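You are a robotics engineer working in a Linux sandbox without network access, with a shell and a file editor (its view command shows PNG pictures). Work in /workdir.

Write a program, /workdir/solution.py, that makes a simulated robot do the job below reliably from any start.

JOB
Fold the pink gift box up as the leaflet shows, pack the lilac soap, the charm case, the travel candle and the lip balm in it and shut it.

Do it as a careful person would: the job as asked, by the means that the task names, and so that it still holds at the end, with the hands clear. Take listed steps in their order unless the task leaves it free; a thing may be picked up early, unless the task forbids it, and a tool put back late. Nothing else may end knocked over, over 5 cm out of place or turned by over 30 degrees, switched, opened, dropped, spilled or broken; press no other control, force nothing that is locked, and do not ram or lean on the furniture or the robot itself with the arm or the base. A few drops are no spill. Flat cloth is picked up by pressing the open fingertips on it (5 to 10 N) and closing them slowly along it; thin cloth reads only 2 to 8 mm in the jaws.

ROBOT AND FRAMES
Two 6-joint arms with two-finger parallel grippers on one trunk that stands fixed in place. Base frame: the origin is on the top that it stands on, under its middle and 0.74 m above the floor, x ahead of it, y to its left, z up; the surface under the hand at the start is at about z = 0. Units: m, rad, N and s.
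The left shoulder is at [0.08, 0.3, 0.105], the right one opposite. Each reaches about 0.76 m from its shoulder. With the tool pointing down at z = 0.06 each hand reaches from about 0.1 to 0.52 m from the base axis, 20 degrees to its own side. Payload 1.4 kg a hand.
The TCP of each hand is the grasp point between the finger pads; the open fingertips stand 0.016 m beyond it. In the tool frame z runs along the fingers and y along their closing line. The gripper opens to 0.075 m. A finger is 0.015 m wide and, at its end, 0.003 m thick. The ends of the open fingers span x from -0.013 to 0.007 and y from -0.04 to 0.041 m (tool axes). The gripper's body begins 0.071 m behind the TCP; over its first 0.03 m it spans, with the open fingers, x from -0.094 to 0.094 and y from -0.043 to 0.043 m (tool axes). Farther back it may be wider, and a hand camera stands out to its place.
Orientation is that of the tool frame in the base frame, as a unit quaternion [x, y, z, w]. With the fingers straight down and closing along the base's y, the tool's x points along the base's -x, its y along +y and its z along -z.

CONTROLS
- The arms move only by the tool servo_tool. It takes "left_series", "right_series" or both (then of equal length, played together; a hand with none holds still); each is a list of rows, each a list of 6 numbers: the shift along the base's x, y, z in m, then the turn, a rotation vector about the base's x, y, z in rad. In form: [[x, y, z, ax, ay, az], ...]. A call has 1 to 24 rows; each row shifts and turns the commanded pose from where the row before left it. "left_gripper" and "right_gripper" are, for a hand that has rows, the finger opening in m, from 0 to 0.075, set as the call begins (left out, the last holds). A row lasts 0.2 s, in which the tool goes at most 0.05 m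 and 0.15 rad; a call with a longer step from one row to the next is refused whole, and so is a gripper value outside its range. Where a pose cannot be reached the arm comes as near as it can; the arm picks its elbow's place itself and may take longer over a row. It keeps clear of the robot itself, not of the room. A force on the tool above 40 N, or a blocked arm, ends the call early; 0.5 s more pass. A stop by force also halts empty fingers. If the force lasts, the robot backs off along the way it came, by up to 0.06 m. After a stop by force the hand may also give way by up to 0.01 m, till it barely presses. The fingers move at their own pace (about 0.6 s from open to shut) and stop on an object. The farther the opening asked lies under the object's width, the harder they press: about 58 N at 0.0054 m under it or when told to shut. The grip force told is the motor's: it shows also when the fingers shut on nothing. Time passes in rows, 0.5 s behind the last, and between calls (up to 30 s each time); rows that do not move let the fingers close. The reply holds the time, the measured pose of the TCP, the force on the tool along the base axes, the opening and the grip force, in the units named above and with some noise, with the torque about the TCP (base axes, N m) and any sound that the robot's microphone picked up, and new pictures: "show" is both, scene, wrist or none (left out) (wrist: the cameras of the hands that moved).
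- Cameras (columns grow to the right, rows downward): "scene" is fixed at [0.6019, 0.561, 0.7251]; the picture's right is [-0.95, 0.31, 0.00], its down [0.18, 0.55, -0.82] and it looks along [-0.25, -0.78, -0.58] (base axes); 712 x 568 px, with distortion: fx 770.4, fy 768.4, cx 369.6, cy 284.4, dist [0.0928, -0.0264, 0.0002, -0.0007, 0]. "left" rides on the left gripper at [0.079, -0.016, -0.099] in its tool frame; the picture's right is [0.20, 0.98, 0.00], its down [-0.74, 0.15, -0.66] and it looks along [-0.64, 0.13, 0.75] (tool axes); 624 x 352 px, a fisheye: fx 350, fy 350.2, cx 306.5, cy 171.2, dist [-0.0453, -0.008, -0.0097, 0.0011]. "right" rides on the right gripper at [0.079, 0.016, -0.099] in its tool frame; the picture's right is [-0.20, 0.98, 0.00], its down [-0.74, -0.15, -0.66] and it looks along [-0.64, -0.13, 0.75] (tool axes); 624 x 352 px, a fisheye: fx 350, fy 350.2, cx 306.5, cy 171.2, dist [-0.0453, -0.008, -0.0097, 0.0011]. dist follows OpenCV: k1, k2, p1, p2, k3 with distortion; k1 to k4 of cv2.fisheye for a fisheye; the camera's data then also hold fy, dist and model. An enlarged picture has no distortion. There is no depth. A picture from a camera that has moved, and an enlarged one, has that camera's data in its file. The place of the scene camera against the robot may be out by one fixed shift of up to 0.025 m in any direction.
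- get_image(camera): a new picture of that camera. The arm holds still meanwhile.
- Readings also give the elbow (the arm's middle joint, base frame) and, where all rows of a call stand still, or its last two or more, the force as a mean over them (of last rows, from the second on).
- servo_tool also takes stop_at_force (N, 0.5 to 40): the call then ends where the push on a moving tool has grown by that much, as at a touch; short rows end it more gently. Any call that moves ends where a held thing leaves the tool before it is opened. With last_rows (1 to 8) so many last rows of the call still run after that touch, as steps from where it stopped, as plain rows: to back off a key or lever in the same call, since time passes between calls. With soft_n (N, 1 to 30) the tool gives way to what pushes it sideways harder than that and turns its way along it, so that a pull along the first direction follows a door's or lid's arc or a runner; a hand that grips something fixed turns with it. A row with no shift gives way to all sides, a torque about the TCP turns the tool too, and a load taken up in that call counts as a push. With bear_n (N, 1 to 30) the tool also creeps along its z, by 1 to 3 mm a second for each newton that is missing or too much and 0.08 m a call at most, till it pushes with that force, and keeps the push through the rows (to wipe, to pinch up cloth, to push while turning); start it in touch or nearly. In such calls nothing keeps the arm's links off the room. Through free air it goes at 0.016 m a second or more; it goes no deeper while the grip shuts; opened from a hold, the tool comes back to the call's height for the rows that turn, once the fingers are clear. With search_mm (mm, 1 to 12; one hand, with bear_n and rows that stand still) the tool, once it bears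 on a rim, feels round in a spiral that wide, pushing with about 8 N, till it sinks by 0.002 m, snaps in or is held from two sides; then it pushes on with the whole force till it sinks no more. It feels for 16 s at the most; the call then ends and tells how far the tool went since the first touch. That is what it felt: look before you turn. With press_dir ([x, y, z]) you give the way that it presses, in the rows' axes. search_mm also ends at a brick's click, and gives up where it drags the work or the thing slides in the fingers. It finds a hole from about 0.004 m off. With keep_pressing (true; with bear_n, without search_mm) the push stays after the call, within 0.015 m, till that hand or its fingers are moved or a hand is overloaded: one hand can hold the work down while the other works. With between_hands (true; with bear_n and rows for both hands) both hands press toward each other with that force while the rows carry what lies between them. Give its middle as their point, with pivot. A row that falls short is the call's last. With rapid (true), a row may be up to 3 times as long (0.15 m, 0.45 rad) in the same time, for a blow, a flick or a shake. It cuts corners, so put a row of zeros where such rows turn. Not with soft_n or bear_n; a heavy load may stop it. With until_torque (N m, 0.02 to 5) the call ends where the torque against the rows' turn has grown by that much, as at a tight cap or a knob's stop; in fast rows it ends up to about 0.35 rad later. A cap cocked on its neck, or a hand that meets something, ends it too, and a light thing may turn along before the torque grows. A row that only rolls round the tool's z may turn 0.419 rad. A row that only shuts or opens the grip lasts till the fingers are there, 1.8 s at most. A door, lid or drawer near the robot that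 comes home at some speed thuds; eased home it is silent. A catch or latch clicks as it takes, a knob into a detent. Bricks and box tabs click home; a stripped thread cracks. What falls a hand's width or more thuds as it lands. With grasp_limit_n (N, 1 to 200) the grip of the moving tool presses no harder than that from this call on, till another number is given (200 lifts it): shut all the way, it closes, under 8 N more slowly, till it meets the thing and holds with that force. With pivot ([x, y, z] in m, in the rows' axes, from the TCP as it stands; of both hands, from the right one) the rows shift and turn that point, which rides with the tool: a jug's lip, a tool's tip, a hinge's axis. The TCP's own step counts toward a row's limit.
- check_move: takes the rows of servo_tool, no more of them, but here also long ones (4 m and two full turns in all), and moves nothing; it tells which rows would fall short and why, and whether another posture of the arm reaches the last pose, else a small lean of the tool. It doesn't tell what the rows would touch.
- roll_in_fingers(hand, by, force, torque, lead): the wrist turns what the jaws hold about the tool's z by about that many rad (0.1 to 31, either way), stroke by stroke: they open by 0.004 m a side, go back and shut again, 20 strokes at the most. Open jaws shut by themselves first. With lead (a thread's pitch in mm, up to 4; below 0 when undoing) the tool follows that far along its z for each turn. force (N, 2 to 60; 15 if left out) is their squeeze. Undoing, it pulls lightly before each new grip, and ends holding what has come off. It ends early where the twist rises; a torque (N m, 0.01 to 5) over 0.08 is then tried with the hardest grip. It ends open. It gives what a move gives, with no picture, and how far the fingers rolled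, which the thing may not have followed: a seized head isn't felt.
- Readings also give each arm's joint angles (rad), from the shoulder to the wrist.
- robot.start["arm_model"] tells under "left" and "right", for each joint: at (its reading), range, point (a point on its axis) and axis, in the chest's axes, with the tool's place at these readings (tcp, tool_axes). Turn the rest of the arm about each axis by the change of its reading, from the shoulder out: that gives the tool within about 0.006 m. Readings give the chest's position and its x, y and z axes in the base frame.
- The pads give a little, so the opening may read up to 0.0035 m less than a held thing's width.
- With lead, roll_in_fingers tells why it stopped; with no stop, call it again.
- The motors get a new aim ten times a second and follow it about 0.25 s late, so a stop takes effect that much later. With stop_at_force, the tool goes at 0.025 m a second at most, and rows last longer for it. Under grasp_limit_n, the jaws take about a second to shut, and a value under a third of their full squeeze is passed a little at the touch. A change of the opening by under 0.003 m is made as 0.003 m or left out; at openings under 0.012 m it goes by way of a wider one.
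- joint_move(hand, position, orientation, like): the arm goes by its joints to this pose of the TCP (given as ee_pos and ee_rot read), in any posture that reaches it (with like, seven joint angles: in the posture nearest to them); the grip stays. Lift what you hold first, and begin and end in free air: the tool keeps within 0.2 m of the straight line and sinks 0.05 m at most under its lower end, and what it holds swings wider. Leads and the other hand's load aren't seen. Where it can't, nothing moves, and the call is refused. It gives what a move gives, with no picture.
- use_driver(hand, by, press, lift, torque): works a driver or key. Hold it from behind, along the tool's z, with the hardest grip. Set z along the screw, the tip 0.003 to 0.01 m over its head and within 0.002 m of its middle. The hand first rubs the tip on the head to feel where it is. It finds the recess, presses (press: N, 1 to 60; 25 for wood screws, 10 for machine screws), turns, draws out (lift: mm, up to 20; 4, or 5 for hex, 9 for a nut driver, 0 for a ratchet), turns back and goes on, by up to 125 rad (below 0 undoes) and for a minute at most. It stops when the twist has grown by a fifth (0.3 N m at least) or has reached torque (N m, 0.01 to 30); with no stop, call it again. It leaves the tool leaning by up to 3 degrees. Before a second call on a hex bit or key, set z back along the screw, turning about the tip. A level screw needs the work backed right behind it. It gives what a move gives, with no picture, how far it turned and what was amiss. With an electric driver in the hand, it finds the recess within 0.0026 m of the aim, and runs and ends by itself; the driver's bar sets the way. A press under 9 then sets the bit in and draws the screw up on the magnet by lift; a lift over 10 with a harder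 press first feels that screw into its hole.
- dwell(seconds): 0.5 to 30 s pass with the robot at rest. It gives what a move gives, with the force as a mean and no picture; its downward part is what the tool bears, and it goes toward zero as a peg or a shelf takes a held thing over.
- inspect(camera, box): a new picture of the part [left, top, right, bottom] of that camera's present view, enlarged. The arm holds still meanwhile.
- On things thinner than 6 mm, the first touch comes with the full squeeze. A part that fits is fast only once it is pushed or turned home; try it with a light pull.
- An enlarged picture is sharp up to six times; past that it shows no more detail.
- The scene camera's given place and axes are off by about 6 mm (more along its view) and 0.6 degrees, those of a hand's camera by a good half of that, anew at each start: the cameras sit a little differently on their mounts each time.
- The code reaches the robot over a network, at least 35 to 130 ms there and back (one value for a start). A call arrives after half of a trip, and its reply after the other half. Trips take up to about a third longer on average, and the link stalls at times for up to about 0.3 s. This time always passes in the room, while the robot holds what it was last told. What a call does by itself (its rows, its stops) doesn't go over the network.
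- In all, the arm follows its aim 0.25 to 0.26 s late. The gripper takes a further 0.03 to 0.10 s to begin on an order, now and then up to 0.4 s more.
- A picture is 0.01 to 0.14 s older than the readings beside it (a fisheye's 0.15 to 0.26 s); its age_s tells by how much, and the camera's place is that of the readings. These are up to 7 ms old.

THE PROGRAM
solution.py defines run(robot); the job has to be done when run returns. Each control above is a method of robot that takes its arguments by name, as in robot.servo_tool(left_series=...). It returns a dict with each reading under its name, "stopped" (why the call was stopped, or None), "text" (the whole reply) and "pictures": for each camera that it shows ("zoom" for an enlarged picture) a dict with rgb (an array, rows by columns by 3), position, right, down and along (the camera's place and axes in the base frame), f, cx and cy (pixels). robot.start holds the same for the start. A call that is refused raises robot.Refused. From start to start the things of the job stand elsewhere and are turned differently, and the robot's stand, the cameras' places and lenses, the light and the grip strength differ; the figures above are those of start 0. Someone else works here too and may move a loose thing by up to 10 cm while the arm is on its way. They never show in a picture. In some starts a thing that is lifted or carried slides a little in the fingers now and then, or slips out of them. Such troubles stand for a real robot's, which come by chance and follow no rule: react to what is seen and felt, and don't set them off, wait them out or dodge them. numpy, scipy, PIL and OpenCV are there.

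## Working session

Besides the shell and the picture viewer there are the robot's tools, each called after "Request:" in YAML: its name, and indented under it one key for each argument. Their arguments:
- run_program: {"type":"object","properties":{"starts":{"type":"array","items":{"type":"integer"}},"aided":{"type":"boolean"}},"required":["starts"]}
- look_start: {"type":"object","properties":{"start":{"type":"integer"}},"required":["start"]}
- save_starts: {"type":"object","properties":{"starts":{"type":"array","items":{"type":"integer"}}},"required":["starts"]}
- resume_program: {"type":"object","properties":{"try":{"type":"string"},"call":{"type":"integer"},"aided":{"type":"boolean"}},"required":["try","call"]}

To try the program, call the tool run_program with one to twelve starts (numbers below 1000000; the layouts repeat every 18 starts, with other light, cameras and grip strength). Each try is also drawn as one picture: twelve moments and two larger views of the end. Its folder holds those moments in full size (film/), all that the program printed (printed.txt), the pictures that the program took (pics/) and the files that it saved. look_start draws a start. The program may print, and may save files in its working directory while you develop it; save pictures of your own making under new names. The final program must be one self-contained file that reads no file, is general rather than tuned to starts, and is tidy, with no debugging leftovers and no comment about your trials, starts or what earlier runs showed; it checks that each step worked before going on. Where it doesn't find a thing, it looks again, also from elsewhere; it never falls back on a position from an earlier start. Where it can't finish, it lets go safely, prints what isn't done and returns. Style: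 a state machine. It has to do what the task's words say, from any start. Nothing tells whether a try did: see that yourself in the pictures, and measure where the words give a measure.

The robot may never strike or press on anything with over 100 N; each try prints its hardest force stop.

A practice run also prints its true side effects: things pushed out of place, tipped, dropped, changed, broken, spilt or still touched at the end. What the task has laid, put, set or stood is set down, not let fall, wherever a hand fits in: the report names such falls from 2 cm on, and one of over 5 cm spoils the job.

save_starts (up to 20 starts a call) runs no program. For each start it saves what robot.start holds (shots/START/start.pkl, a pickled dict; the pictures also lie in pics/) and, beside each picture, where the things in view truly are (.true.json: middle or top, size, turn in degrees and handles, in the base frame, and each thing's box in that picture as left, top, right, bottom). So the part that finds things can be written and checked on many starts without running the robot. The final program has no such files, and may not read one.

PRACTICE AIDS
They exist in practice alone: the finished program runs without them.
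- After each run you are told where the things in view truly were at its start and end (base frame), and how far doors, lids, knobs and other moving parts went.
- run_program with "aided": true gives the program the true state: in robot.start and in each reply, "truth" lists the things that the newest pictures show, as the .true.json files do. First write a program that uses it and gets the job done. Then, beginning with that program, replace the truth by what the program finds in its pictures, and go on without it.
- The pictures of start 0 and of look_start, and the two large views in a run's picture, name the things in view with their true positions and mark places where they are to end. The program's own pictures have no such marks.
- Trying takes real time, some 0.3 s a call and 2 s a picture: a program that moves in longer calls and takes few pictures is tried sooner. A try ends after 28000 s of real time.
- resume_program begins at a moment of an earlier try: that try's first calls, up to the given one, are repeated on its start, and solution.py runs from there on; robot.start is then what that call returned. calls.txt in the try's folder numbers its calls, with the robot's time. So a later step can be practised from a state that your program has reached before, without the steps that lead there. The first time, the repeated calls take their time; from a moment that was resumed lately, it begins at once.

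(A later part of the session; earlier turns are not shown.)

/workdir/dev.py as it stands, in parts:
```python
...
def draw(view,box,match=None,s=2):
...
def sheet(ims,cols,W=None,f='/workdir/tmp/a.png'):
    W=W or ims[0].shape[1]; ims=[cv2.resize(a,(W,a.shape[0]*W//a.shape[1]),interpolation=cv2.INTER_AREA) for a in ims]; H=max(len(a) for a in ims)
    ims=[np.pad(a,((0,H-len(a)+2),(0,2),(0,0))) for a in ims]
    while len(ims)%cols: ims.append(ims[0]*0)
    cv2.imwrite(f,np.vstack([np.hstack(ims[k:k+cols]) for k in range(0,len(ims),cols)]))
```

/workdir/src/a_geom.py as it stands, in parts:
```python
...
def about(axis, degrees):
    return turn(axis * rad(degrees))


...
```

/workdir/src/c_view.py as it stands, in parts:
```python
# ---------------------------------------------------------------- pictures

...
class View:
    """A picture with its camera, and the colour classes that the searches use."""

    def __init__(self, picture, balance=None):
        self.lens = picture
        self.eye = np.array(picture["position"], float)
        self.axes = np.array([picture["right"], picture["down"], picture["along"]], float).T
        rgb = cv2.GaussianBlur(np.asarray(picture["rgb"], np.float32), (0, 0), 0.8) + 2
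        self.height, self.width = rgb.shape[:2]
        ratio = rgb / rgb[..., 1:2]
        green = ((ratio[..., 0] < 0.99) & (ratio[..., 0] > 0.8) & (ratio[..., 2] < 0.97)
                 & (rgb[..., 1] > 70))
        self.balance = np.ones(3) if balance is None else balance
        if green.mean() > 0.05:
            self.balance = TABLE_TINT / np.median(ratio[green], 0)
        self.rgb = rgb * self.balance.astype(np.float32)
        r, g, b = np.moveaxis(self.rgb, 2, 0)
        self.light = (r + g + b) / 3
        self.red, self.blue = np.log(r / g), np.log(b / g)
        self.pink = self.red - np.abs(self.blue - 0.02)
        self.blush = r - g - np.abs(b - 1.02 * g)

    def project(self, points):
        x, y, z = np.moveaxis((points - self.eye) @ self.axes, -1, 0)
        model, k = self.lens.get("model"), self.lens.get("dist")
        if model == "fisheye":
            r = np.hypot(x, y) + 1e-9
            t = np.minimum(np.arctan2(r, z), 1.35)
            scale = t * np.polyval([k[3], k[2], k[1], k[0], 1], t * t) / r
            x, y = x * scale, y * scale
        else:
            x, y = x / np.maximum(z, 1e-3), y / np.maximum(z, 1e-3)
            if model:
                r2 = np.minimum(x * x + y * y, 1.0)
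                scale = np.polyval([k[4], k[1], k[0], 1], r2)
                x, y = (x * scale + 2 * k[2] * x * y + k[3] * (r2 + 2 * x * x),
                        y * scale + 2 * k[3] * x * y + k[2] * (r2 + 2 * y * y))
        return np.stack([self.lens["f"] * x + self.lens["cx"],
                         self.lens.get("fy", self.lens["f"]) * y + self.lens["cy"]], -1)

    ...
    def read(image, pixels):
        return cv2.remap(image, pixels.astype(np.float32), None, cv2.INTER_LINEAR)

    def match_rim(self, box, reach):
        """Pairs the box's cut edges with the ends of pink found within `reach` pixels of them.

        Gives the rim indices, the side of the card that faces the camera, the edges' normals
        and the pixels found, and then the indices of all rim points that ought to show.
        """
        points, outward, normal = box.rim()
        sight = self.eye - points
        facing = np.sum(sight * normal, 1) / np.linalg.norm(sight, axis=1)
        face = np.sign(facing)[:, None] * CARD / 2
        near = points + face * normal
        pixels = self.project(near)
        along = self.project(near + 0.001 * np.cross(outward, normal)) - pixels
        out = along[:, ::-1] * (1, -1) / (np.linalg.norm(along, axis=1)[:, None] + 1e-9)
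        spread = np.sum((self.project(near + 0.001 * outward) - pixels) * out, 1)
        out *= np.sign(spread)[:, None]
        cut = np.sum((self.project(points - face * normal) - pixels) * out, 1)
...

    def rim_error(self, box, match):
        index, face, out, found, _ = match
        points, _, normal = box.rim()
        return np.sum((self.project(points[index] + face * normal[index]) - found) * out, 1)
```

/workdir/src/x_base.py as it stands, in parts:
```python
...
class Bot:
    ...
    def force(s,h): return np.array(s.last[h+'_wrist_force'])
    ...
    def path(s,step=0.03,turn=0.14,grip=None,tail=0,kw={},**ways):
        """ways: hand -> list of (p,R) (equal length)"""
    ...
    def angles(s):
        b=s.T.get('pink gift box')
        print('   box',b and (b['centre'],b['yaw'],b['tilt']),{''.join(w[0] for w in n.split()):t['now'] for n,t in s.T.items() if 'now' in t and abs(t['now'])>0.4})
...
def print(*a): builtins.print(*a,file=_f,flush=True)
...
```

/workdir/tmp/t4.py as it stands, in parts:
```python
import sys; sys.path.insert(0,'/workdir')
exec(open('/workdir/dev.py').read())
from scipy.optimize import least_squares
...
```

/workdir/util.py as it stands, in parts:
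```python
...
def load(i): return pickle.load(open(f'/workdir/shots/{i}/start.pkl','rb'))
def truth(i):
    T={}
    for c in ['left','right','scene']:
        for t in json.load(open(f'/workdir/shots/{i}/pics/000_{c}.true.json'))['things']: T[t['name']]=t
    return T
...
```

View /workdir/tmp/a.png

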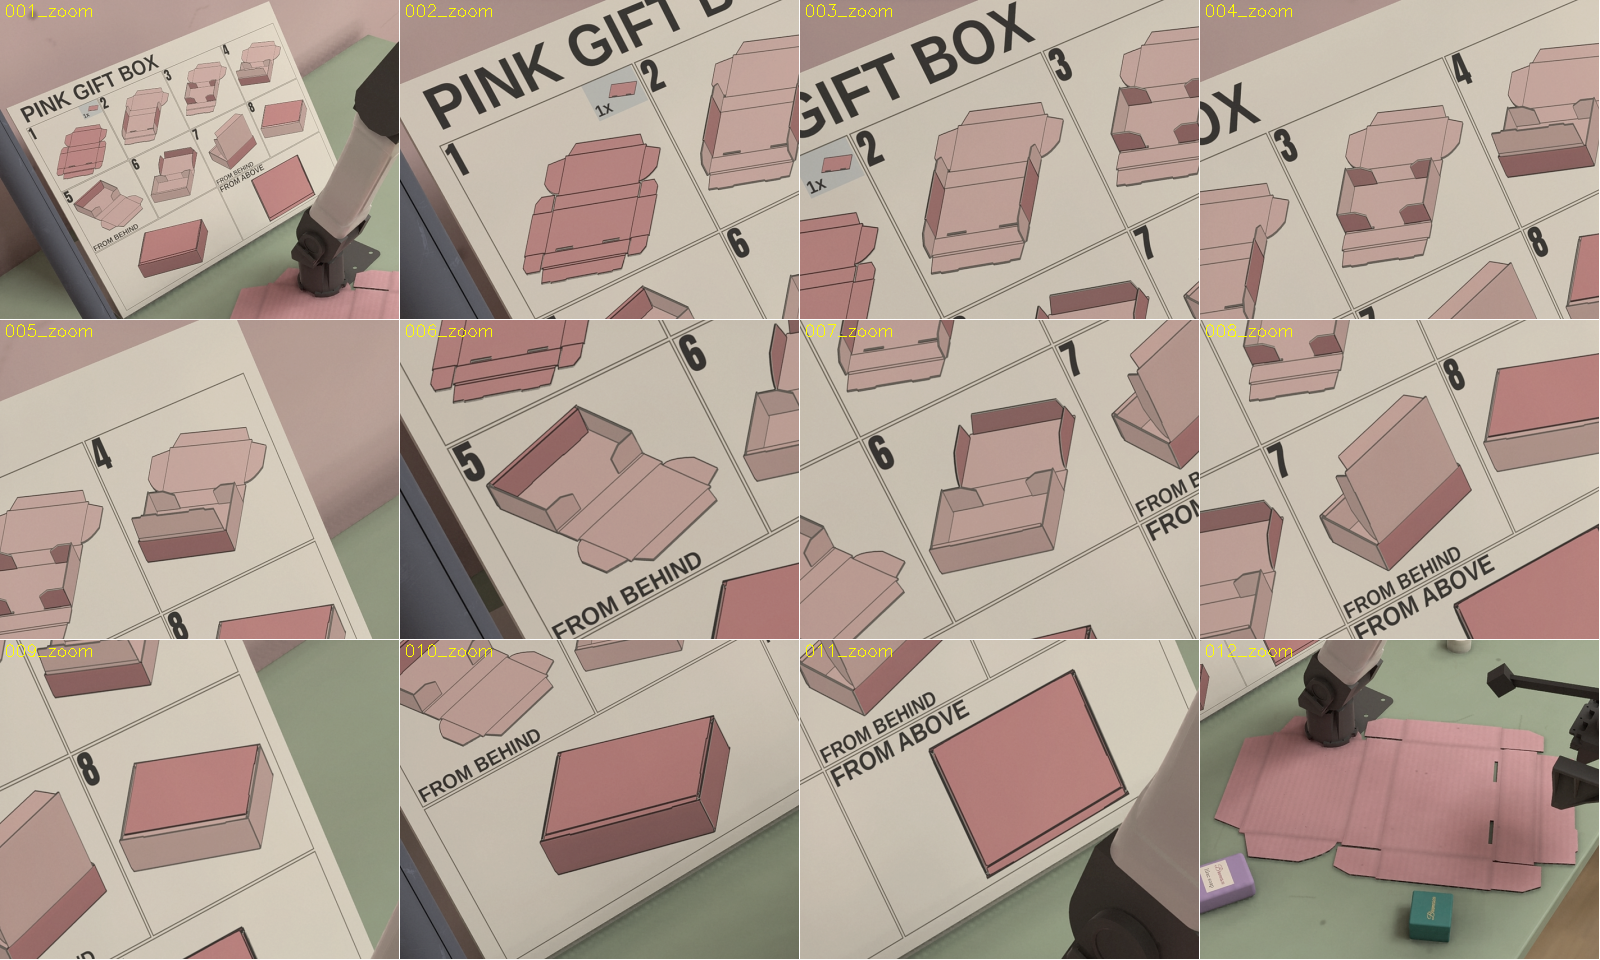

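View /workdir/runs/021_start15/pics/095_zoom.png

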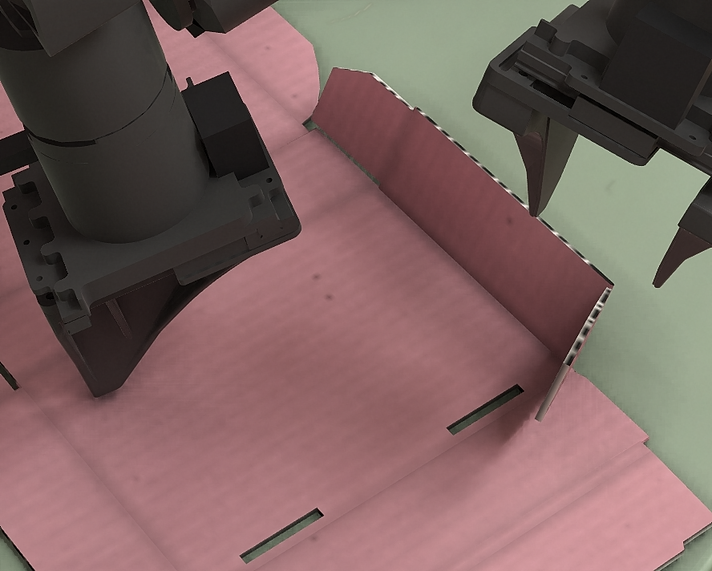

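```bash
cd /workdir && cat exp/e10.py exp/e11.py; for r in 016 017 018; do echo == $r; cut -c1-170 runs/${r}_start15/out.txt | head -24; done
```

```text
def run(robot):
    b=Bot(robot); b.scene=b.pic('scene'); b.angles()
    def box(): return V(*b.T['pink gift box']['centre'][:2],0),rz(rad(b.T['pink gift box']['yaw']-90))
    c,Y=V(0.235,0.074,0),rz(rad(2)); h='left'; g=0.03; dz=V(0,0,-0.001)
    RR=rz(rad(60))@ry(rad(-10))@DOWN
    def P(u,v,z,tilt,lean=0):
        R=Y@rx(rad(-tilt))@DOWN@ry(rad(-lean))
        return (c+Y@V(u,v,z)-R@V(0,g/2,0.016)+dz,R)
    u=0.04; e=0.1347
    b.cmd[h]=P(u,e-0.022,0,8); b.cmd['right']=(c+Y@V(0.04,-0.102,0.0),RR)
    def A(th,r,tilt=8): return P(u+0.004,-0.0915+r*np.cos(rad(th)),r*np.sin(rad(th)),tilt)
    th0=0
    for th in (10,20,30,40,50):
        b.path(left=[A(t,0.2262-0.026) for t in (th-5,th)],step=0.01); b.rep(h,th); b.angles()
        if b.T['left side']['now']<th-14: break
    b.pic(h)
    b.go(h,*A(th,0.26)); b.angles()
    b.call('dwell',seconds=3); b.angles()
    a=b.T['left side']['now']
    if a>6:
        g=0
        b.path(left=[A(a+10,0.26,30),A(max(a-12,2),0.25,55),A(max(a-12,2),0.2,60)],grip={h:0}); b.angles()
        b.go('right',b.cmd['right'][0]-V(0,0.005,0),rx(rad(15))@RR)
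        for th in (60,80):
            b.path(left=[A(t,0.2,70) for t in np.linspace(a,th,5)]); b.rep(h,th); b.angles()
            b.path(left=[A(t,0.2,70) for t in np.linspace(th,th-45,4)]); b.angles(); a=th-45
        b.pic('scene')
    b.save()
def run(robot):
    b=Bot(robot); b.scene=b.pic('scene'); b.angles()
    def box(): return V(*b.T['pink gift box']['centre'][:2],0),rz(rad(b.T['pink gift box']['yaw']-90))
    c,Y=box(); h='left'; g=0.03
    RR=rz(rad(60))@ry(rad(-10))@DOWN; RL=rz(rad(-60))@ry(rad(-10))@DOWN
    b.cmd['right']=(c+Y@V(0.04,-0.102,0.0),RR)
    b.path(left=[(V(0.3,0.55,0.1),DOWN),(c+Y@V(0.04,0.11,0.06),RL)],step=0.045)
    b.path(left=[(c+Y@V(0.04,0.11,0.004),RL)],right=[(c+Y@V(0.04,-0.102,0.008),RR)],grip={h:0},step=0.015)
    for i in range(3):
        d=V(0.405-box()[0][0]+0.01,0,0)
        if d[0]<0.014: break
        b.path(**{k:[(b.cmd[k][0]+d,None)] for k in SIDE},step=0.02); b.angles(); b.rep('left'); b.rep('right')
    b.path(**{k:[(b.pose(k)[0],None),(b.pose(k)[0]+V(0,0,0.06),None)] for k in SIDE}); b.angles()
    c,Y=box()
    def P(u,v,z,tilt,lean=0):
        R=Y@rx(rad(-tilt))@DOWN@ry(rad(-lean))
        return (c+Y@V(u,v,z),R)
    u=0.047; e=0.1347
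    b.path(right=[(V(0.3,-0.3,0.15),DOWN)],left=[P(u,e+0.03,0.03,65,10)],step=0.045,grip={h:g}); b.pic(h)
    b.path(left=[P(u,e+0.02,0.012,65,10),P(u,e-0.012,0.008,65,10)],step=0.015); b.rep(h); b.angles(); b.pic(h)
    b.path(left=[P(u,e-0.014,0.04,70,10)],grip={h:0},step=0.01); b.rep(h); b.angles(); b.pic(h)
    c=V(0.25,0.1,0)
    def A(th,z=0.0,lean=10):
        return c+Y@V(u,0.0915+0.03*np.cos(rad(th)),z+0.03*np.sin(rad(th))),Y@rx(rad(th-90))@DOWN@ry(rad(-lean))
    b.go(h,*A(25,0.02)); b.rep(h); b.angles()
    for th in (45,70,90,110,130):
        b.path(left=[A(t,-0.002) for t in range(max(30,th-50),th+1,5)[::-2][::-1]],grip={h:0}); b.rep(h,th); b.angles()
        if b.T['right side']['now']<10: break
        b.path(left=[A(t,0.004) for t in range(th,max(29,th-41),-10)],grip={h:0.04}); b.angles()
        a=b.T['right side']['now']; c,Y=box()
        if th<130:
            b.go(h,*A(max(30,a),0.002))
            b.go(h,b.cmd[h][0],grip=0)
    b.pic(h)
    b.call('dwell',seconds=3); b.angles()
    b.call('dwell',seconds=10); b.angles()
    b.zoomat(c+V(0,0.05,0.02),0.15)
    b.save()
== 016
   box ([0.235, 0.073, 0.002], 92.0, 0) {}
2  left pos [0.2667 0.1875 0.0444] err [-4.9 15.1 -7.5] [ 3.5  0.9 -0.3] F [-0.3  3.  -2.2] w 0.0303
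   box ([0.233, 0.071, 0.012], 94.0, 6) {'rs': 1.0, 'ls': 6.4, 'bw': 1.8, 'llw': 0.7}
3  left pos [0.2638 0.1698 0.0656] err [ 0.1 -0.   0.8] [-0.1  0.6 -0.3] F [ 2.8 -1.3  0.8] w 0.03
   box ([0.233, 0.072, 0.002], 94.0, 0) {'rs': 1.1, 'llw': 1.0}
5  left pos [0.2633 0.1767 0.0693] err [-0.1  0.   0.8] [0.2 0.1 0.5] F [ 0.2 -0.5  0.7] w 0.03
   box ([0.233, 0.072, 0.002], 94.0, 0) {'rs': 1.1, 'llw': 1.0}
6  left pos [0.2641 0.1846 0.0711] err [0.9 0.9 1.7] [ 0.5 -0.5  0. ] F [ 1.1 -1.4  1.8] w 0.03
   box ([0.233, 0.072, 0.002], 94.0, 0) {'rs': 1.1, 'llw': 1.0}
7  left pos [0.2647 0.1909 0.0677] err [ 1.8  0.3 -0.1] [ 0.9 -0.1  0. ] F [1.3 1.3 0.9] w 0.03
   box ([0.233, 0.072, 0.002], 94.0, 0) {'rs': 1.1, 'llw': 1.0}
9  left pos [0.2667 0.1836 0.0666] err [-3.1  0.8 -1.9] [0.7 0.1 0.4] F [-2.  -1.5  0.5] w 0.03
   box ([0.233, 0.072, 0.002], 94.0, 0) {'rs': 1.1, 'llw': 1.0}
== 017
   box ([0.235, 0.073, 0.002], 92.0, 0) {}
2 10 left pos [0.2697 0.1872 0.0434] err [-6.  18.7 -8.3] [ 4.3  1.3 -0.4] F [ 0.   4.7 -1.9] w 0.0303
   box ([0.234, 0.072, 0.012], 93.0, 6) {'rs': 0.9, 'ls': 6.3, 'bw': 1.8}
3 20 left pos [0.2701 0.1804 0.0771] err [-5.9 20.9 -8.3] [ 5.   1.6 -0.4] F [0.4 5.1 0.1] w 0.0303
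   box ([0.234, 0.07, 0.024], 93.0, 14) {'rs': 5.5, 'ls': 13.8, 'bw': 2.7}
4 30 left pos [0.2768 0.1489 0.1117] err [ 0.2  4.2 -5.3] [ 1.1 -0.2 -0.1] F [-0.7  1.2 -2.2] w 0.03
   box ([0.234, 0.073, 0.002], 93.0, 0) {}
   box ([0.234, 0.073, 0.002], 93.0, 0) {}
   box ([0.234, 0.073, 0.002], 93.0, 0) {}
== 018
   box ([0.235, 0.074, 0.002], 92.0, 0) {}
   box ([0.335, 0.081, 0.002], 83.0, 0) {}
4  left pos [0.412  0.1861 0.0181] err [-39.1   0.8  14.1] [-0.2  7.7  0.8] F [-7.1  1.2  8.6] w 0.0
4  right pos [ 0.4583 -0.0222  0.0214] err [-0.2  4.3 13.4] [ 1.3 -1.6  0. ] F [-5.2 -3.3 -0.5] w 0.0
  >> 5 right hand out of reach, approached as far as the arm can: row 2 (row 2: the arm can't take that pose from this posture; short by 0.004 m and 0.0 rad)
   box ([0.387, 0.099, 0.017], 71.0, 19) {'bw': -1.8, 'rfe': -1.8, 'l': -1.0}
5  left pos [0.4837 0.1822 0.0023] err [0. 0. 0.] [0. 0. 0.] F [-3.6  0.6  0.5] w 0.0
5  right pos [ 0.4961 -0.0211  0.024 ] err [0. 0. 0.] [0. 0. 0.] F [-1.7 -0.9  0.6] w 0.0
  >> 6 right hand out of reach, approached as far as the arm can: row 1 (row 1: the arm can't take that pose from this posture; short by 0.014 m and 0.0 rad)
   box ([0.398, 0.104, 0.009], 66.0, 13) {'bw': -1.8, 'rfe': -1.7, 'l': -1.1}
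6  left pos [0.5028 0.1813 0.0035] err [0. 0. 0.] [0. 0. 0.] F [-4.6  1.5  1.3] w 0.0
6  right pos [ 0.4967 -0.0216  0.0237] err [0. 0. 0.] [0. 0. 0.] F [-1.4 -0.3  0.6] w 0.0
  >> 7 right hand out of reach, approached as far as the arm can: row 2 (row 2: the arm can't take that pose from this posture; short by 0.021 m and 0.0 rad)
   box ([0.397, 0.104, 0.002], 65.0, 0) {'rfe': -1.5}
  >> 8 left hand out of reach, approached as far as the arm can: row 4 (row 4: joint 4 at its end (1 is at the shoulder); short by 0.006 m and 0.14 rad)
  >> 10 left hand out of reach, approached as far as the arm can: row 1 (row 1: joint 4 at its end (1 is at the shoulder); short by 0.003 m and 0.105 rad)
10  left pos [0.5181 0.2029 0.0292] err [0. 0. 0.] [0. 0. 0.] F [-2.7 -0.4 -0.3] w 0.03
   box ([0.396, 0.102, 0.002], 64.0, 0) {'fw': -1.3, 'rfe': -1.5, 'rbe': 0.6}
  >> 12 left hand out of reach, approached as far as the arm can: row 1 (row 1: joint 4 at its end (1 is at the shoulder); short by 0.003 m and 0.105 rad)
12  left pos [0.5106 0.2028 0.0228] err [0. 0. 0.] [0. 0. 0.] F [-5.8 -0.8 -1.4] w 0.0
   box ([0.396, 0.102, 0.002], 64.0, 0) {'fw': -1.3, 'rfe': -1.5, 'rbe': 0.6}
14  left pos [0.3332 0.1883 0.0351] err [-9.6  0.6  2.4] [-0.2  2.7 -0.9] F [ 2.3  0.3 -0.6] w 0.0
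   box ([0.396, 0.102, 0.002], 64.0, 0) {'fw': -1.3, 'rfe': -1.5, 'rbe': 0.6}
15 45 left pos [0.3333 0.1833 0.0239] err [-6.9  1.   4.7] [-1.5  2.4  0.4] F [ 2.5  0.6 -0.5] w 0.0
```

```bash
cd /workdir && cat > tmp/t6.py <<'E'
import sys; sys.path.insert(0,'/workdir')
exec(open('/workdir/dev.py').read())
from util import load
ims=[]
for i in range(18):
    p=load(i)['pictures']['scene']; v=View(p)
    b=Box((0.28,0.03,0),about(Z,90))
    im=draw(v,b,s=1); cv2.putText(im,str(i)+str(np.round(v.eye,2)),(5,30),0,1,(0,255,255),2); ims.append(im)
sheet(ims,6,330)
E
python3 tmp/t6.py
```

```text
(no output)
```

View /workdir/tmp/a.png

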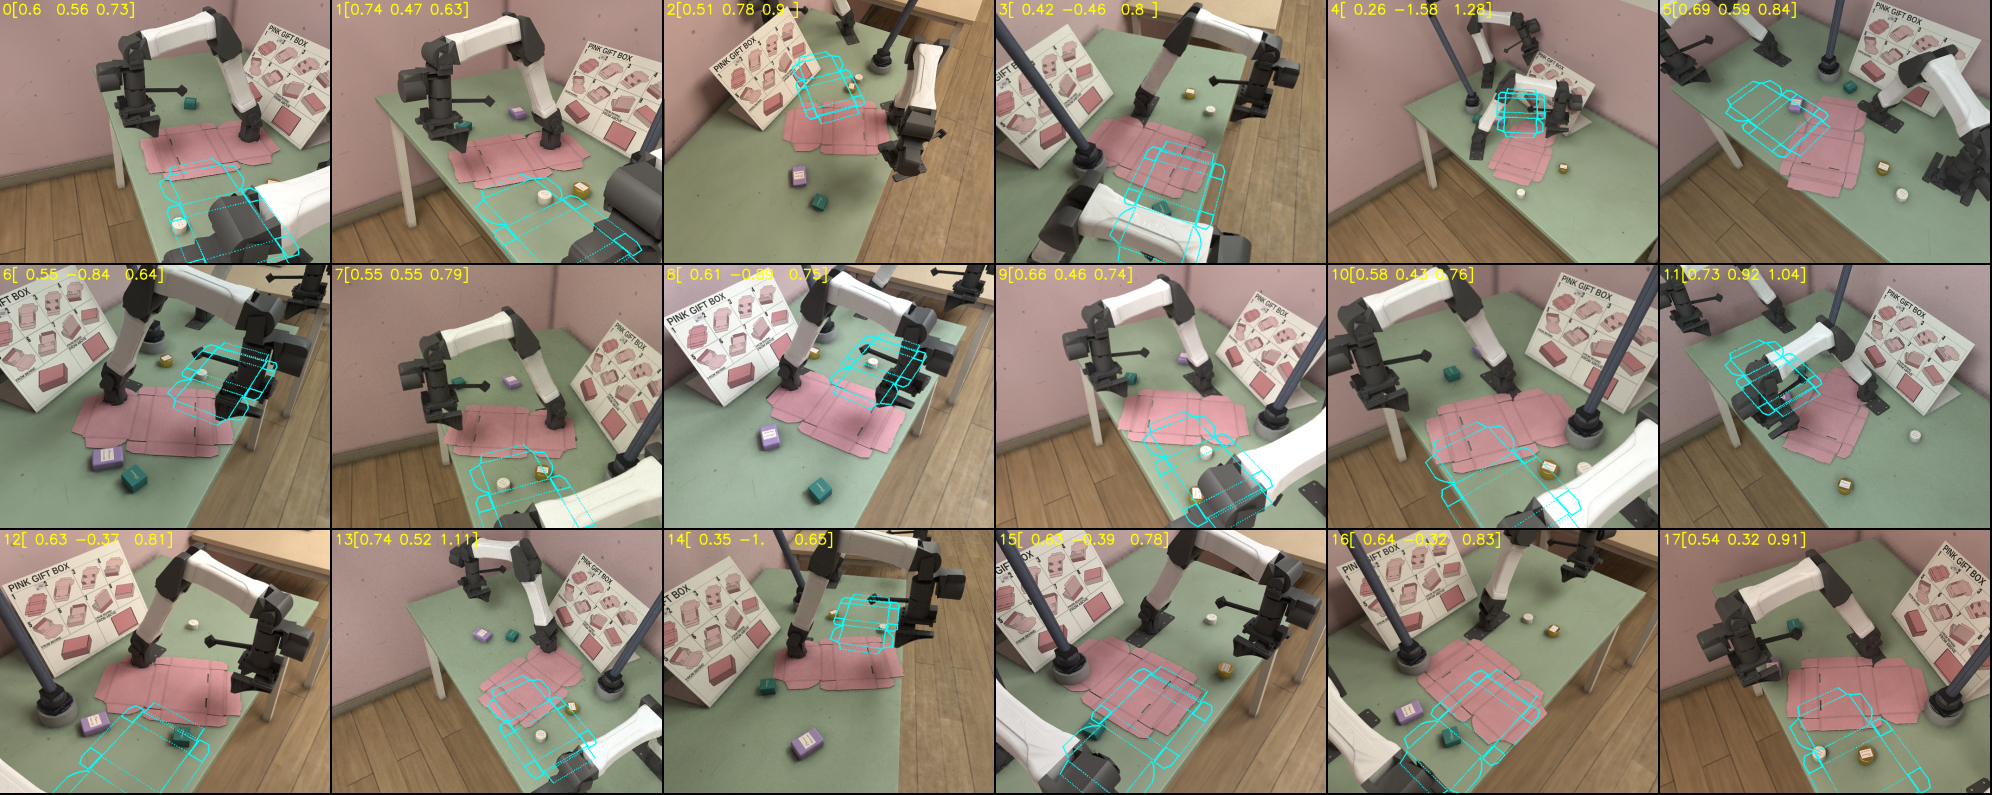

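```bash
cd /workdir && mkdir -p old && cp src/*.py dev.py old/ && cat > src/a_geom.py <<'E'
"""Folds the pink gift box, packs the four gifts into it and shuts it."""
import cv2
import numpy as np
from scipy.spatial.transform import Rotation

# ---------------------------------------------------------------- geometry
# Poses are 4 x 4 matrices. Angles are in degrees, except for the arms' joints.

rad, deg, norm, invert = np.radians, np.degrees, np.linalg.norm, np.linalg.inv
X, Y, Z = np.eye(3)
ORIGIN = np.zeros(3)


class Trouble(Exception):
    """A step did not go as intended."""


def vec(*values):
    return np.array(values, float)


def unit(v):
    return v / norm(v)


def wrap(angle):
    return (angle + 180.0) % 360.0 - 180.0


def bearing(v):
    return deg(np.arctan2(v[1], v[0]))


def turn(vector):
    return cv2.Rodrigues(np.asarray(vector, float))[0]


def about(axis, angle):
    return turn(axis * rad(angle))


def pose(position, axes=np.eye(3)):
    matrix = np.eye(4)
    matrix[:3, :3], matrix[:3, 3] = axes, position
    return matrix


def apply(matrix, points):
    return points @ matrix[:3, :3].T + matrix[:3, 3]


def motion(six, centre):
    """The pose change for a shift and a rotation vector about a centre."""
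    axes = turn(six[3:])
    return pose(centre - axes @ centre + six[:3], axes)


def twists(axes, centre):
    """Shifts along three axes and turns about them at a centre, as columns about the origin."""
    return np.block([[axes, np.cross(centre, axes.T).T], [np.zeros((3, 3)), axes]])


def difference(a, b):
    """The shift and rotation vector that lead from pose a to pose b."""
    return np.r_[b[:3, 3] - a[:3, 3], Rotation.from_matrix(b[:3, :3] @ a[:3, :3].T).as_rotvec()]


def blend(a, b, share):
    return motion(share * difference(a, b), a[:3, 3]) @ a


def shares(amount):
    """Even fractions up to 1, as many as the amount rounded up."""
    count = max(1, int(np.ceil(amount)))
    return np.arange(1, count + 1) / count


def tool_axes(along, camera_side, lean=0.0):
    """Fingers along one direction, the camera toward another, the hand leaning toward it."""
    z = unit(along)
    x = unit(camera_side - z * (z @ camera_side))
    return np.stack([x, np.cross(z, x), z], 1) @ about(Y, -lean)


# ---------------------------------------------------------------- arm model

HANDS = {"left": 1, "right": -1}
OTHER = {"left": "right", "right": "left"}
JOINT_LOW = vec(-2.58, -1.536, 0.035, -1.536, -1.536, -2.059)
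JOINT_HIGH = vec(2.58, 2.059, 3.054, 1.536, 1.536, 2.059)
JOINT_STIFFNESS = vec(80, 80, 80, 10, 10, 10)
FLANGE = np.array([[0, 0, 1], [0, 1, 0], [-1, 0, 0.0]])
HAND_CAMERA = vec(0.079, 0, -0.099)
TIP = 0.016
OPEN = 0.075


def shoulder(hand):
    return vec(0.06, 0.3 * HANDS[hand], 0.105)


def forward(hand, q):
    """The tool's pose for six joint angles, and the joints' twists about the origin."""
    links = [(Z, (0.02, 0, 0)), (Y, (0, 0, 0.264)), (Y, (0.245, 0, 0.06)),
             (Y, (0.074, 0, 0)), (Z, (0, 0, 0)), (X, (0.1663, 0, -0.044))]
    point, axes, joints = shoulder(hand), np.eye(3), []
    for (axis, link), angle in zip(links, q - vec(0, 0, np.pi / 2, 0, 0, 0)):
        joints.append((point, axes @ axis))
        axes = axes @ turn(axis * angle)
        point = point + axes @ link
    points, spins = (np.array(a) for a in zip(*joints))
    return pose(point, axes @ FLANGE), np.hstack([np.cross(points, spins), spins]).T


def inverse(hand, tool):
    """Joint angles for a tool pose; beyond the arm's length the elbow comes out straight."""
    wrist = apply(tool, vec(-0.044, 0, -0.1663)) - shoulder(hand)
    swing = np.arctan2(wrist[1], wrist[0])
    m = turn(-swing * Z) @ tool[:3, :3] @ FLANGE.T
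    pitch = (np.arctan2(-m[2, 0], m[0, 0]) + 1.5) % (2 * np.pi) - 1.5
    r = np.hypot(wrist[0], wrist[1]) - 0.02 - 0.074 * np.cos(pitch)
    z = wrist[2] + 0.074 * np.sin(pitch)
    upper, fore = 0.264, np.hypot(0.245, 0.06)
    bend = np.arccos(np.clip((r * r + z * z - upper**2 - fore**2) / (2 * upper * fore), -1, 1))
    lift = np.arctan2(r, z) - np.arctan2(fore * np.sin(bend), upper + fore * np.cos(bend))
    elbow = bend + np.arctan2(0.06, 0.245)
    return vec(swing, lift, elbow, pitch - lift - elbow + np.pi / 2,
               np.arcsin(np.clip(m[1, 0], -1, 1)), np.arctan2(-m[1, 2], m[1, 1]))


def slack(q):
    """How far the joints are from their ends and from a straight elbow."""
    return min(np.min(q - JOINT_LOW), np.min(JOINT_HIGH - q), q[2] - 0.5)


def fingertip(point, axes, offset=0.0):
    """The tool pose that has a fingertip, so far along the closing line, at a point."""
    return pose(point - axes @ vec(0, offset, TIP), axes)


E
cat > src/b_box.py <<'E'
# ---------------------------------------------------------------- box model
# Box frame: origin in the middle of the base, x toward the front wall, z up.
# "+" and "-" name the panels on its +y and -y side. Outlines are in mm, flat.

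CARD = 0.003
TAG = {1: "+", -1: "-"}


class Panel:
    """A convex piece of card that hinges on its parent; `cuts` are its free edges."""

    def __init__(self, parent, hinge, outward, outline, cuts):
        self.parent = parent
        self.hinge = vec(*hinge, 0) / 1000
        self.outward = vec(*outward, 0)
        self.axis = np.cross(self.outward, Z)
        self.outline = np.array([(u, v, 0) for u, v in outline]) / 1000
        steps = np.roll(self.outline, -1, 0) - self.outline
        self.normals = np.cross(steps, Z) / norm(steps, axis=1)[:, None]
        self.normals *= np.sign(self.normals[0] @ (self.outline[0] - self.outline.mean(0)))
        self.bounds = np.sum(self.outline * self.normals, 1)
        self.rim = np.reshape([(self.outline[i] + steps[i] * share, self.normals[i])
                               for i in cuts for share in shares(norm(steps[i]) / 0.005)[:-1]],
                              (-1, 2, 3))


def across(near, far, near_half, far_half):
    return [(near, -near_half), (near, near_half), (far, far_half), (far, -far_half)]


def make_panels():
    panels = {
        "base": Panel(None, (0, 0), (1, 0), across(-66.6, 66.7, 91.5, 91.5), []),
        "front": Panel("base", (66.7, 0), (1, 0), across(66.7, 109.7, 92, 92), [1, 3]),
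        "top": Panel("front", (109.7, 0), (1, 0), across(109.7, 116.4, 88, 88), []),
        "inner": Panel("top", (116.4, 0), (1, 0), across(116.4, 156.6, 88.4, 85.4), [1, 2, 3]),
        "back": Panel("base", (-66.6, 0), (-1, 0), across(-66.6, -109.3, 91, 91), [1, 3]),
        "lid": Panel("back", (-109.3, 0), (-1, 0), across(-109.3, -232.3, 87, 87), []),
        "tuck": Panel("lid", (-232.3, 0), (-1, 0), across(-232.3, -267, 82, 70), [1, 2, 3]),
    }
    for s, tag in TAG.items():
        shapes = {
            "side": ("base", (0, 91.5), (0, 1),
                     [(-63.2, 91.5), (63.2, 91.5), (63.2, 134.7), (-63.2, 134.7)], [2]),
            "front ear": ("side" + tag, (63.2, 91.5), (1, 0),
                          [(63.2, 132.7), (63.2, 94.4), (117.8, 94.4), (117.8, 123), (98, 132.7)],
                          [1, 2, 3, 4]),
            "back ear": ("side" + tag, (-63.2, 91.5), (-1, 0),
                         [(-63.2, 132.7), (-63.2, 94), (-112, 94), (-112, 123), (-95, 132.7)],
                         [1, 2, 3, 4]),
            "wing": ("lid", (-183, 87), (0, 1),
                     [(-227, 87), (-115, 87), (-119, 96), (-129, 106), (-141, 115),
                      (-155, 121.2), (-213, 121.2)], [1, 2, 3, 4, 5, 6]),
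        }
        for name, (parent, hinge, outward, outline, cuts) in shapes.items():
            panels[name + tag] = Panel(parent, (hinge[0], s * hinge[1]),
                                       (outward[0], s * outward[1]),
                                       [(u, s * v) for u, v in outline], cuts)
    return panels


def hangs_on(name, crease):
    return name is not None and (name == crease or hangs_on(PANELS[name].parent, crease))


PANELS = make_panels()
CREASES = list(PANELS)[1:]
RIM_HANGS = np.array([[hangs_on(name, crease) for crease in CREASES]
                      for name, panel in PANELS.items() for _ in panel.rim])


def lying(x, y, heading):
    return pose((x, y, CARD / 2), about(Z, heading))


class Box:
    """The pose of the box, the angle of each crease, and the frames of its panels."""

    def __init__(self, place, angles=()):
        self.place, self.centre, self.heading = place, place[:3, 3], bearing(place[:, 0])
        self.angles = {**dict.fromkeys(CREASES, 0.0), **dict(angles)}
        self.frames = {"base": place}
        for name in CREASES:
            panel = PANELS[name]
            fold = motion(np.r_[ORIGIN, panel.axis * rad(self.angles[name])], panel.hinge)
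            self.frames[name] = self.frames[panel.parent] @ fold

    def folded(self, angles):
        return Box(self.place, {**self.angles, **angles})

    def placed(self, place):
        return Box(place, self.angles)

    def raised(self, height):
        return self.placed(pose(height * Z) @ self.place)

    def stages(self, goal):
        """Small steps from this state to another."""
        change = {name: goal.angles[name] - self.angles[name] for name in CREASES}
        step = difference(self.place, goal.place)
        amount = max(norm(step[:3]) / 0.04, norm(step[3:]) / 0.14,
                     max(abs(a) for a in change.values()) / 8)
        return [Box(blend(self.place, goal.place, share),
                    {name: self.angles[name] + share * change[name] for name in CREASES})
                for share in shares(amount)]

    def hinge(self, name):
        """A point on a crease, and its direction."""
        frame, panel = self.frames[name], PANELS[name]
        return apply(frame, panel.hinge), frame[:3, :3] @ panel.axis

    def corners(self):
        return np.concatenate([apply(self.frames[n], p.outline) for n, p in PANELS.items()])

    def rim(self):
        """Points on all cut edges, with the outward direction and the panel's normal at each."""
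        parts = []
        for name, frame in self.frames.items():
            points, outward = np.moveaxis(PANELS[name].rim @ frame[:3, :3].T, 1, 0)
            parts.append([points + frame[:3, 3], outward, np.zeros_like(points) + frame[:3, 2]])
        return np.concatenate(parts, 1)

    def hides(self, eye, points):
        """Which of the points lie behind some panel as seen from the eye."""
        hidden = np.zeros(len(points), bool)
        for name, frame in self.frames.items():
            panel, back = PANELS[name], invert(frame)
            start, ends = apply(back, eye), apply(back, points)
            crossing = ends[:, 2] * np.sign(start[2]) < -CARD / 4
            share = start[2] / np.where(crossing, start[2] - ends[:, 2], 1.0)
            hits = start + share[:, None] * (ends - start)
            hidden |= crossing & ((hits @ panel.normals.T - panel.bounds).max(1) < CARD / 2)
        return hidden


E
python3 - <<'E'
s=open('/workdir/src/c_view.py').read()
s=s.replace('''        self.eye = np.array(picture["position"], float)
        self.axes = np.array([picture["right"], picture["down"], picture["along"]], float).T
''','''        self.given = pose(picture["position"],
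                          np.array([picture["right"], picture["down"], picture["along"]]).T)
        self.camera = self.given
''').replace('''    def project(self, points):
        x, y, z = np.moveaxis((points - self.eye) @ self.axes, -1, 0)''','''    @property
    def eye(self):
        return self.camera[:3, 3]

    def project(self, points):
        x, y, z = np.moveaxis((points - self.eye) @ self.camera[:3, :3], -1, 0)''').replace('np.linalg.norm','norm')
s=s.replace('''def __init__(self, picture, balance=None):
        self.lens = picture''','''def __init__(self, name, picture, joints=None, balance=None):
        self.name, self.lens, self.joints = name, picture, joints''')
s=s[:s.index('    def rim_error')]+'''    def rim_error(self, box, match):
        """How many pixels each paired edge is off, and how that changes as the edge moves."""
        index, face, out, found, _ = match
        points, _, normal = box.rim()[:, index]
        points = points + face * normal
        pixels = self.project(points)
        slope = np.stack([np.sum((self.project(points + 1e-4 * axis) - pixels) * out, 1)
                          for axis in (X, Y, Z)], 1) / 1e-4
        return np.sum((pixels - found) * out, 1), np.hstack([slope, np.cross(points, slope)])


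'''
open('/workdir/src/c_view.py','w').write(s)
E
cat > src/d_track.py <<'E'
# ---------------------------------------------------------------- tracking

def six(shift, angle):
    return np.r_[[shift] * 3, [rad(angle)] * 3]


class Tracker:
    """A Kalman filter over the box's state and the errors of the arms and cameras.

    Each arm has offsets of its joints, of its foot and of its camera's mount. Each picture has
    a small error of its own as well.
    """

    SLOTS = {"left": slice(0, 18), "right": slice(18, 36), "scene": slice(36, 42)}
    PICTURE, PLACE, FOLDS = slice(42, 48), slice(48, 54), slice(54, 68)

    def __init__(self):
        arm = np.r_[rad(vec(0.7, 1, 2, 2, 2, 3)), six(0.002, 0.3), six(0.002, 0.25)]
        self.errors = np.zeros(48)
        self.spread = np.diag(np.r_[arm, arm, six(0.012, 0.5), np.ones(26)] ** 2)
        self.box = None

    def foot(self, hand):
        return motion(self.errors[self.SLOTS[hand]][6:12], shoulder(hand))

    def tool(self, hand, joints):
        """Where the tool truly is at these joint readings."""
        return self.foot(hand) @ forward(hand, joints + self.errors[self.SLOTS[hand]][:6])[0]

    def joints(self, hand, tool):
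        """The joint readings at which the tool truly has this pose."""
        return inverse(hand, invert(self.foot(hand)) @ tool) - self.errors[self.SLOTS[hand]][:6]

    def correct(self, view):
        """Sets the view's true camera pose; gives the camera's twist for each error."""
        slot, columns = self.SLOTS[view.name], np.zeros((6, 48))
        errors = self.errors[slot]
        if view.name == "scene":
            view.camera = motion(errors, view.given[:3, 3]) @ view.given
            columns[:, slot] = twists(np.eye(3), view.eye)
        else:
            hand, tool = view.name, self.tool(view.name, view.joints)
            mount = invert(forward(hand, view.joints)[0]) @ view.given
            view.camera = tool @ motion(errors[12:], HAND_CAMERA) @ mount
            columns[:, slot] = np.hstack([forward(hand, view.joints + errors[:6])[1],
                                          twists(np.eye(3), shoulder(hand)),
                                          twists(tool[:3, :3], view.eye)])
        columns[:, self.PICTURE] = twists(np.eye(3), view.eye)
        view.camera = motion(self.errors[self.PICTURE], view.eye) @ view.camera
        return columns

    def forget(self, slot, deviations):
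        self.spread[slot, :] = self.spread[:, slot] = 0
        self.spread[slot, slot] = np.diag(np.square(deviations))

    def expect(self, box, shift=0.008, loose=(), lifted=False):
        """Starts anew from where the box ought to be; the `loose` creases are in doubt."""
        self.box = box
        rise, tilt = (0.01, 0.1) if lifted else (0.0004, 0.004)
        self.forget(self.PLACE, vec(shift, shift, rise, tilt, tilt, 8 * shift))
        self.forget(self.FOLDS, rad([20 if name in loose else 2 if abs(box.angles[name]) > 5
                                     else 0.5 for name in CREASES]))

    def shift_state(self, box, errors, change):
        self.errors = errors + change[:48]
        self.box = Box(motion(change[self.PLACE], box.centre) @ box.place,
                       zip(CREASES, list(box.angles.values()) + deg(change[self.FOLDS])))

    def fit(self, view, reaches=(24, 16, 10, 6, 4, 3)):
        """Fits the box's edges to a picture; gives the share of them that was found."""
        self.forget(self.PICTURE, six(0.0012, 0.25))
        box, errors, change = self.box, self.errors, np.zeros(68)
        prior = weight = invert(self.spread)
        for reach in reaches:
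            columns = self.correct(view)
            match = view.match_rim(self.box, reach)
            if len(match[0]) < 25:
                self.box, self.errors = box, errors
                self.correct(view)
                return 0.0
            miss, slope = view.rim_error(self.box, match)
            points, axes = np.moveaxis([self.box.hinge(name) for name in CREASES], 1, 0)
            creases = np.hstack([np.cross(points, axes), axes]).T
            rows = np.hstack([-slope @ columns, slope @ twists(np.eye(3), self.box.centre),
                              slope @ creases * RIM_HANGS[match[0]]])
            miss = miss - rows @ change
            for _ in range(5):
                trust = 1 / (1 + ((miss + rows @ change) * 4 / reach) ** 2) / (reach / 3) ** 2
                weight = prior + rows.T @ (rows * trust[:, None])
                change = np.linalg.solve(weight, -rows.T @ (trust * miss))
            self.shift_state(box, errors, change)
        self.correct(view)
        self.errors[self.PICTURE] = 0
        self.spread = invert(weight)
        return len(match[0]) / len(match[4])


E
cat > src/f_arms.py <<'E'
# ---------------------------------------------------------------- arm motion

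HAND_HULL = np.array([(0, -0.04, TIP), (0, 0.04, TIP), (-0.095, -0.05, -0.055),
                      (-0.095, 0.05, -0.055), (0.01, -0.06, -0.06), (0.01, 0.06, -0.06),
                      (0.1, 0, -0.08)])


class Arms:
    """Moves the arms along paths of joint readings, made from true poses."""

    def __init__(self, robot, tracker):
        self.robot, self.tracker = robot, tracker
        self.reply = robot.dwell(seconds=0.5)
        self.aim = {hand: self.joints(hand) for hand in HANDS}

    def joints(self, hand):
        axes = Rotation.from_quat(self.reply[hand + "_ee_rot"]).as_matrix()
        return inverse(hand, pose(self.reply[hand + "_ee_pos"], axes))

    def tool(self, hand):
        return self.tracker.tool(hand, self.joints(hand))

    def width(self, hand):
        return self.reply[hand + "_grip_width"]

    def ease(self, hand, *tools):
        """The least slack of the joints over these poses; below 0, one is out of reach."""
        return min(slack(self.tracker.joints(hand, tool)) for tool in tools)

    def solve(self, hand, tool, force=ORIGIN):
        """Joint aims for a pose, set beyond it so that the soft joints push with a force."""
        q = self.tracker.joints(hand, tool)
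        wrench = np.r_[force, np.cross(apply(tool, TIP * Z), force)]
        q = q + wrench @ forward(hand, q)[1] / JOINT_STIFFNESS
        if slack(q) < -0.03:
            raise Trouble(f"the {hand} hand cannot reach its goal")
        return np.clip(q, JOINT_LOW, JOINT_HIGH)

    def play(self, paths, grips=None, pace=0.03, rest=0):
        """Runs paths of joint aims, the hands in step, at `pace` metres a row at most."""
        count = max(len(path) for path in paths.values())
        rows = {hand: [] for hand in paths}
        for i in range(count):
            legs = {hand: (self.aim[hand], path[min(i, len(path) - 1)])
                    for hand, path in paths.items()}
            amount = max(self.rows_needed(hand, *leg, pace) for hand, leg in legs.items())
            for hand, (start, end) in legs.items():
                rows[hand] += self.steps(hand, start, end, amount).tolist()
                self.aim[hand] = end
        orders = {hand + "_gripper": float(width) for hand, width in (grips or {}).items()}
        rows = {hand + "_series": part + [[0.0] * 6] * rest for hand, part in rows.items()}
        for i in range(0, max(len(part) for part in rows.values()), 24):
            self.reply = self.robot.servo_tool(
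                **{key: part[i:i + 24] for key, part in rows.items()}, **orders)
            orders = {}
            if self.reply["stopped"] or "out of reach" in self.reply["text"]:
                self.aim.update({hand: self.joints(hand) for hand in paths})
                raise Trouble(self.reply["stopped"] or "an arm fell short of its path")

    @staticmethod
    def steps(hand, start, end, amount):
        tools = [forward(hand, start + share * (end - start))[0] for share in (0, *shares(amount))]
        return np.array([difference(a, b) for a, b in zip(tools, tools[1:])])

    def rows_needed(self, hand, start, end, pace):
        steps = self.steps(hand, start, end, np.abs(end - start).sum() / 0.15)
        return len(steps) * max(norm(steps[:, :3], axis=1).max() / pace,
                                norm(steps[:, 3:], axis=1).max() / 0.147)

    def line(self, hand, tool, force=ORIGIN):
        """Joint aims along the straight way from where the tool is to a pose."""
        start = self.tool(hand)
        step = difference(start, tool)
        return [self.solve(hand, blend(start, tool, share), force * (share == 1))
                for share in shares(max(norm(step[:3]) / 0.055, norm(step[3:]) / 0.28))]

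    def move(self, hand, tool, grip=None, force=ORIGIN, **options):
        self.play({hand: self.line(hand, tool, force)},
                  None if grip is None else {hand: grip}, **options)

    def grip(self, grips):
        self.play({hand: [self.aim[hand]] for hand in grips}, grips)

    def settle(self, goals):
        """Makes up for the joints' friction, so that the tools come to rest at their goals."""
        for _ in range(2):
            if all(norm(difference(self.tool(hand), tool)[:3]) < 0.002
                   for hand, tool in goals.items()):
                return
            aims = {hand: self.aim[hand] + np.clip(self.solve(hand, tool) - self.joints(hand),
                                                   -0.03, 0.03) for hand, tool in goals.items()}
            self.play({hand: [np.clip(q, JOINT_LOW, JOINT_HIGH)] for hand, q in aims.items()})

    def route(self, hand, end, height):
        """Joint aims up, across and down to a posture, the hand keeping above a height."""
        start, path = self.joints(hand), []
        for share in (0, *shares(np.abs(end - start).max() / 0.42)):
            tool = self.tracker.tool(hand, start + share * (end - start))
            lack = max(0.0, height - apply(tool, HAND_HULL)[:, 2].min())
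            if share or lack:
                q = self.tracker.joints(hand, pose(lack * Z) @ tool)
                path.append(np.clip(q, JOINT_LOW, JOINT_HIGH))
        return path + [end] * bool(lack)

    def travel(self, goals, grips=None, height=0.08, rest=0):
        self.play({hand: self.route(hand, self.solve(hand, tool), height)
                   for hand, tool in goals.items()}, grips, 0.048, rest)


E
cat > dev.py <<'E'
import glob,json,pickle,sys,copy,os
sys.path.insert(0,'/workdir')
for f in sorted(glob.glob('/workdir/src/[a-h]_*.py')): exec(compile(open(f).read(),f,'exec'))
from util import loadpic
exec(open('/workdir/src/y_truth.py').read())
def draw(view,box,match=None,s=2,col=(255,255,0),im=None):
    if im is None: im=cv2.resize(np.ascontiguousarray(np.asarray(view.lens['rgb'])[:,:,::-1]),None,fx=s,fy=s,interpolation=cv2.INTER_CUBIC)
    for n,F in (box.frames.items() if box else ()):
        o=PANELS[n].outline; P=apply(F,np.concatenate([np.linspace(a,b,int(norm(a-b)/0.004)+2) for a,b in zip(o,np.roll(o,-1,0))]))
        P=P+F[:3,2]*CARD/2*np.sign((view.eye-F[:3,3])@F[:3,2])
        for p in view.project(P)[~box.hides(view.eye,P)]: cv2.circle(im,(int((p[0]+.5)*s),int((p[1]+.5)*s)),1,col,-1)
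    if match is not None:
        for p in match[3]: cv2.circle(im,(int((p[0]+.5)*s),int((p[1]+.5)*s)),1,(0,0,255),-1)
    return im
def sheet(ims,cols,W=None,f='/workdir/tmp/a.png'):
    W=W or ims[0].shape[1]; ims=[cv2.resize(a,(W,a.shape[0]*W//a.shape[1]),interpolation=cv2.INTER_AREA) for a in ims]; H=max(len(a) for a in ims)
    ims=[np.pad(a,((0,H-len(a)+2),(0,2),(0,0))) for a in ims]
    while len(ims)%cols: ims.append(ims[0]*0)
    cv2.imwrite(f,np.vstack([np.hstack(ims[k:k+cols]) for k in range(0,len(ims),cols)]))
E
cat > src/y_truth.py <<'E'
np.set_printoptions(precision=4,suppress=True,linewidth=190)
NAMES={'front wall':'front','wall top':'top','inner wall':'inner','back wall':'back','lid':'lid','lid flap':'tuck'}
for _a,_t in (('right','+'),('left','-')): NAMES.update({_a+' side':'side'+_t,_a+' front ear':'front ear'+_t,_a+' back ear':'back ear'+_t,_a+' lid wing':'wing'+_t})
SHORT={n:(''.join(w[0] for w in n.split())+n[-1] if n[-1] in '+-' else n[:2]) for n in CREASES}
def truebox(things,old=None):
    T={t['name'].replace('pink gift box ',''):t for t in things}
    ang={**(old.angles if old else {}),**{NAMES[n]:x['now'] for n,x in T.items() if n in NAMES}}
    m=Box(np.eye(4),ang); A=[];B=[]
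    for n,x in T.items():
        if n in NAMES:
            c=PANELS[NAMES[n]].parent; ok=True
            while c!='base': ok&=c in [NAMES[k] for k in T if k in NAMES]; c=PANELS[c].parent
            if ok:
                p,ax=m.hinge(NAMES[n]); A+=[p+ax*.04,p-ax*.04]; B+=[x['pivot']+vec(*x['axis'])*.04,x['pivot']-vec(*x['axis'])*.04]
    if len(A)<4:
        t=T.get('pink gift box')
        return Box(lying(*t['centre'][:2],t['yaw']-90),ang) if t else old and old.folded(ang)
    A=np.array(A);B=np.array(B); R=Rotation.align_vectors(B-B.mean(0),A-A.mean(0))[0].as_matrix(); c=B.mean(0)-R@A.mean(0)
    if R[2,2]>0.99993 and c[2]<0.0028: return Box(lying(c[0],c[1],bearing(R[:,0])),ang)
    return Box(pose(c,R),ang)
def boxstr(b,th=2.5):
    if b is None: return 'none'
    R=b.place[:3,:3]; s='(%d,%d,%d) h%.0f'%(*np.round(b.centre*1e3),b.heading)
    if R[2,2]<0.9999: s+=' nose%+.0f roll%+.0f'%(deg(np.arcsin(R[2,0])),deg(np.arcsin(R[2,1])))
    return s+' '+' '.join('%s%s%.0f'%(SHORT[n],'' if n[-1] in '+-' and a>0 else '=',a) for n,a in b.angles.items() if abs(a)>th)
E
python3 - <<'E'
exec(open('/workdir/dev.py').read())
from util import truth
for i in (0,5,15):
    T=truth(i); b=truebox(T.values()); print(boxstr(b))
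    print({SHORT[NAMES[k]]:((b.hinge(NAMES[k])[0]-t['pivot'])*1e3).round(1).tolist() for n,t in T.items() if (k:=n.replace('pink gift box ','')) in NAMES} if i==5 else '')
E
```

```text
(261,-298,2) h-5 

(318,246,2) h25 
{'fe+': [8.4, -14.5, -0.5], 's+': [-2.0, 7.2, -0.5], 'be+': [7.5, -12.1, -0.5], 'w+': [-14.5, 5.9, -0.5], 'fr': [-3.3, 4.8, -0.5], 'to': [-3.2, 3.7, -0.5], 'in': [-3.1, 3.5, -0.5], 'be-': [-16.2, 26.5, -0.5], 'w-': [-18.0, 3.7, -0.5], 'ba': [-4.4, 7.3, -0.5]}
(198,74,2) h1 
```

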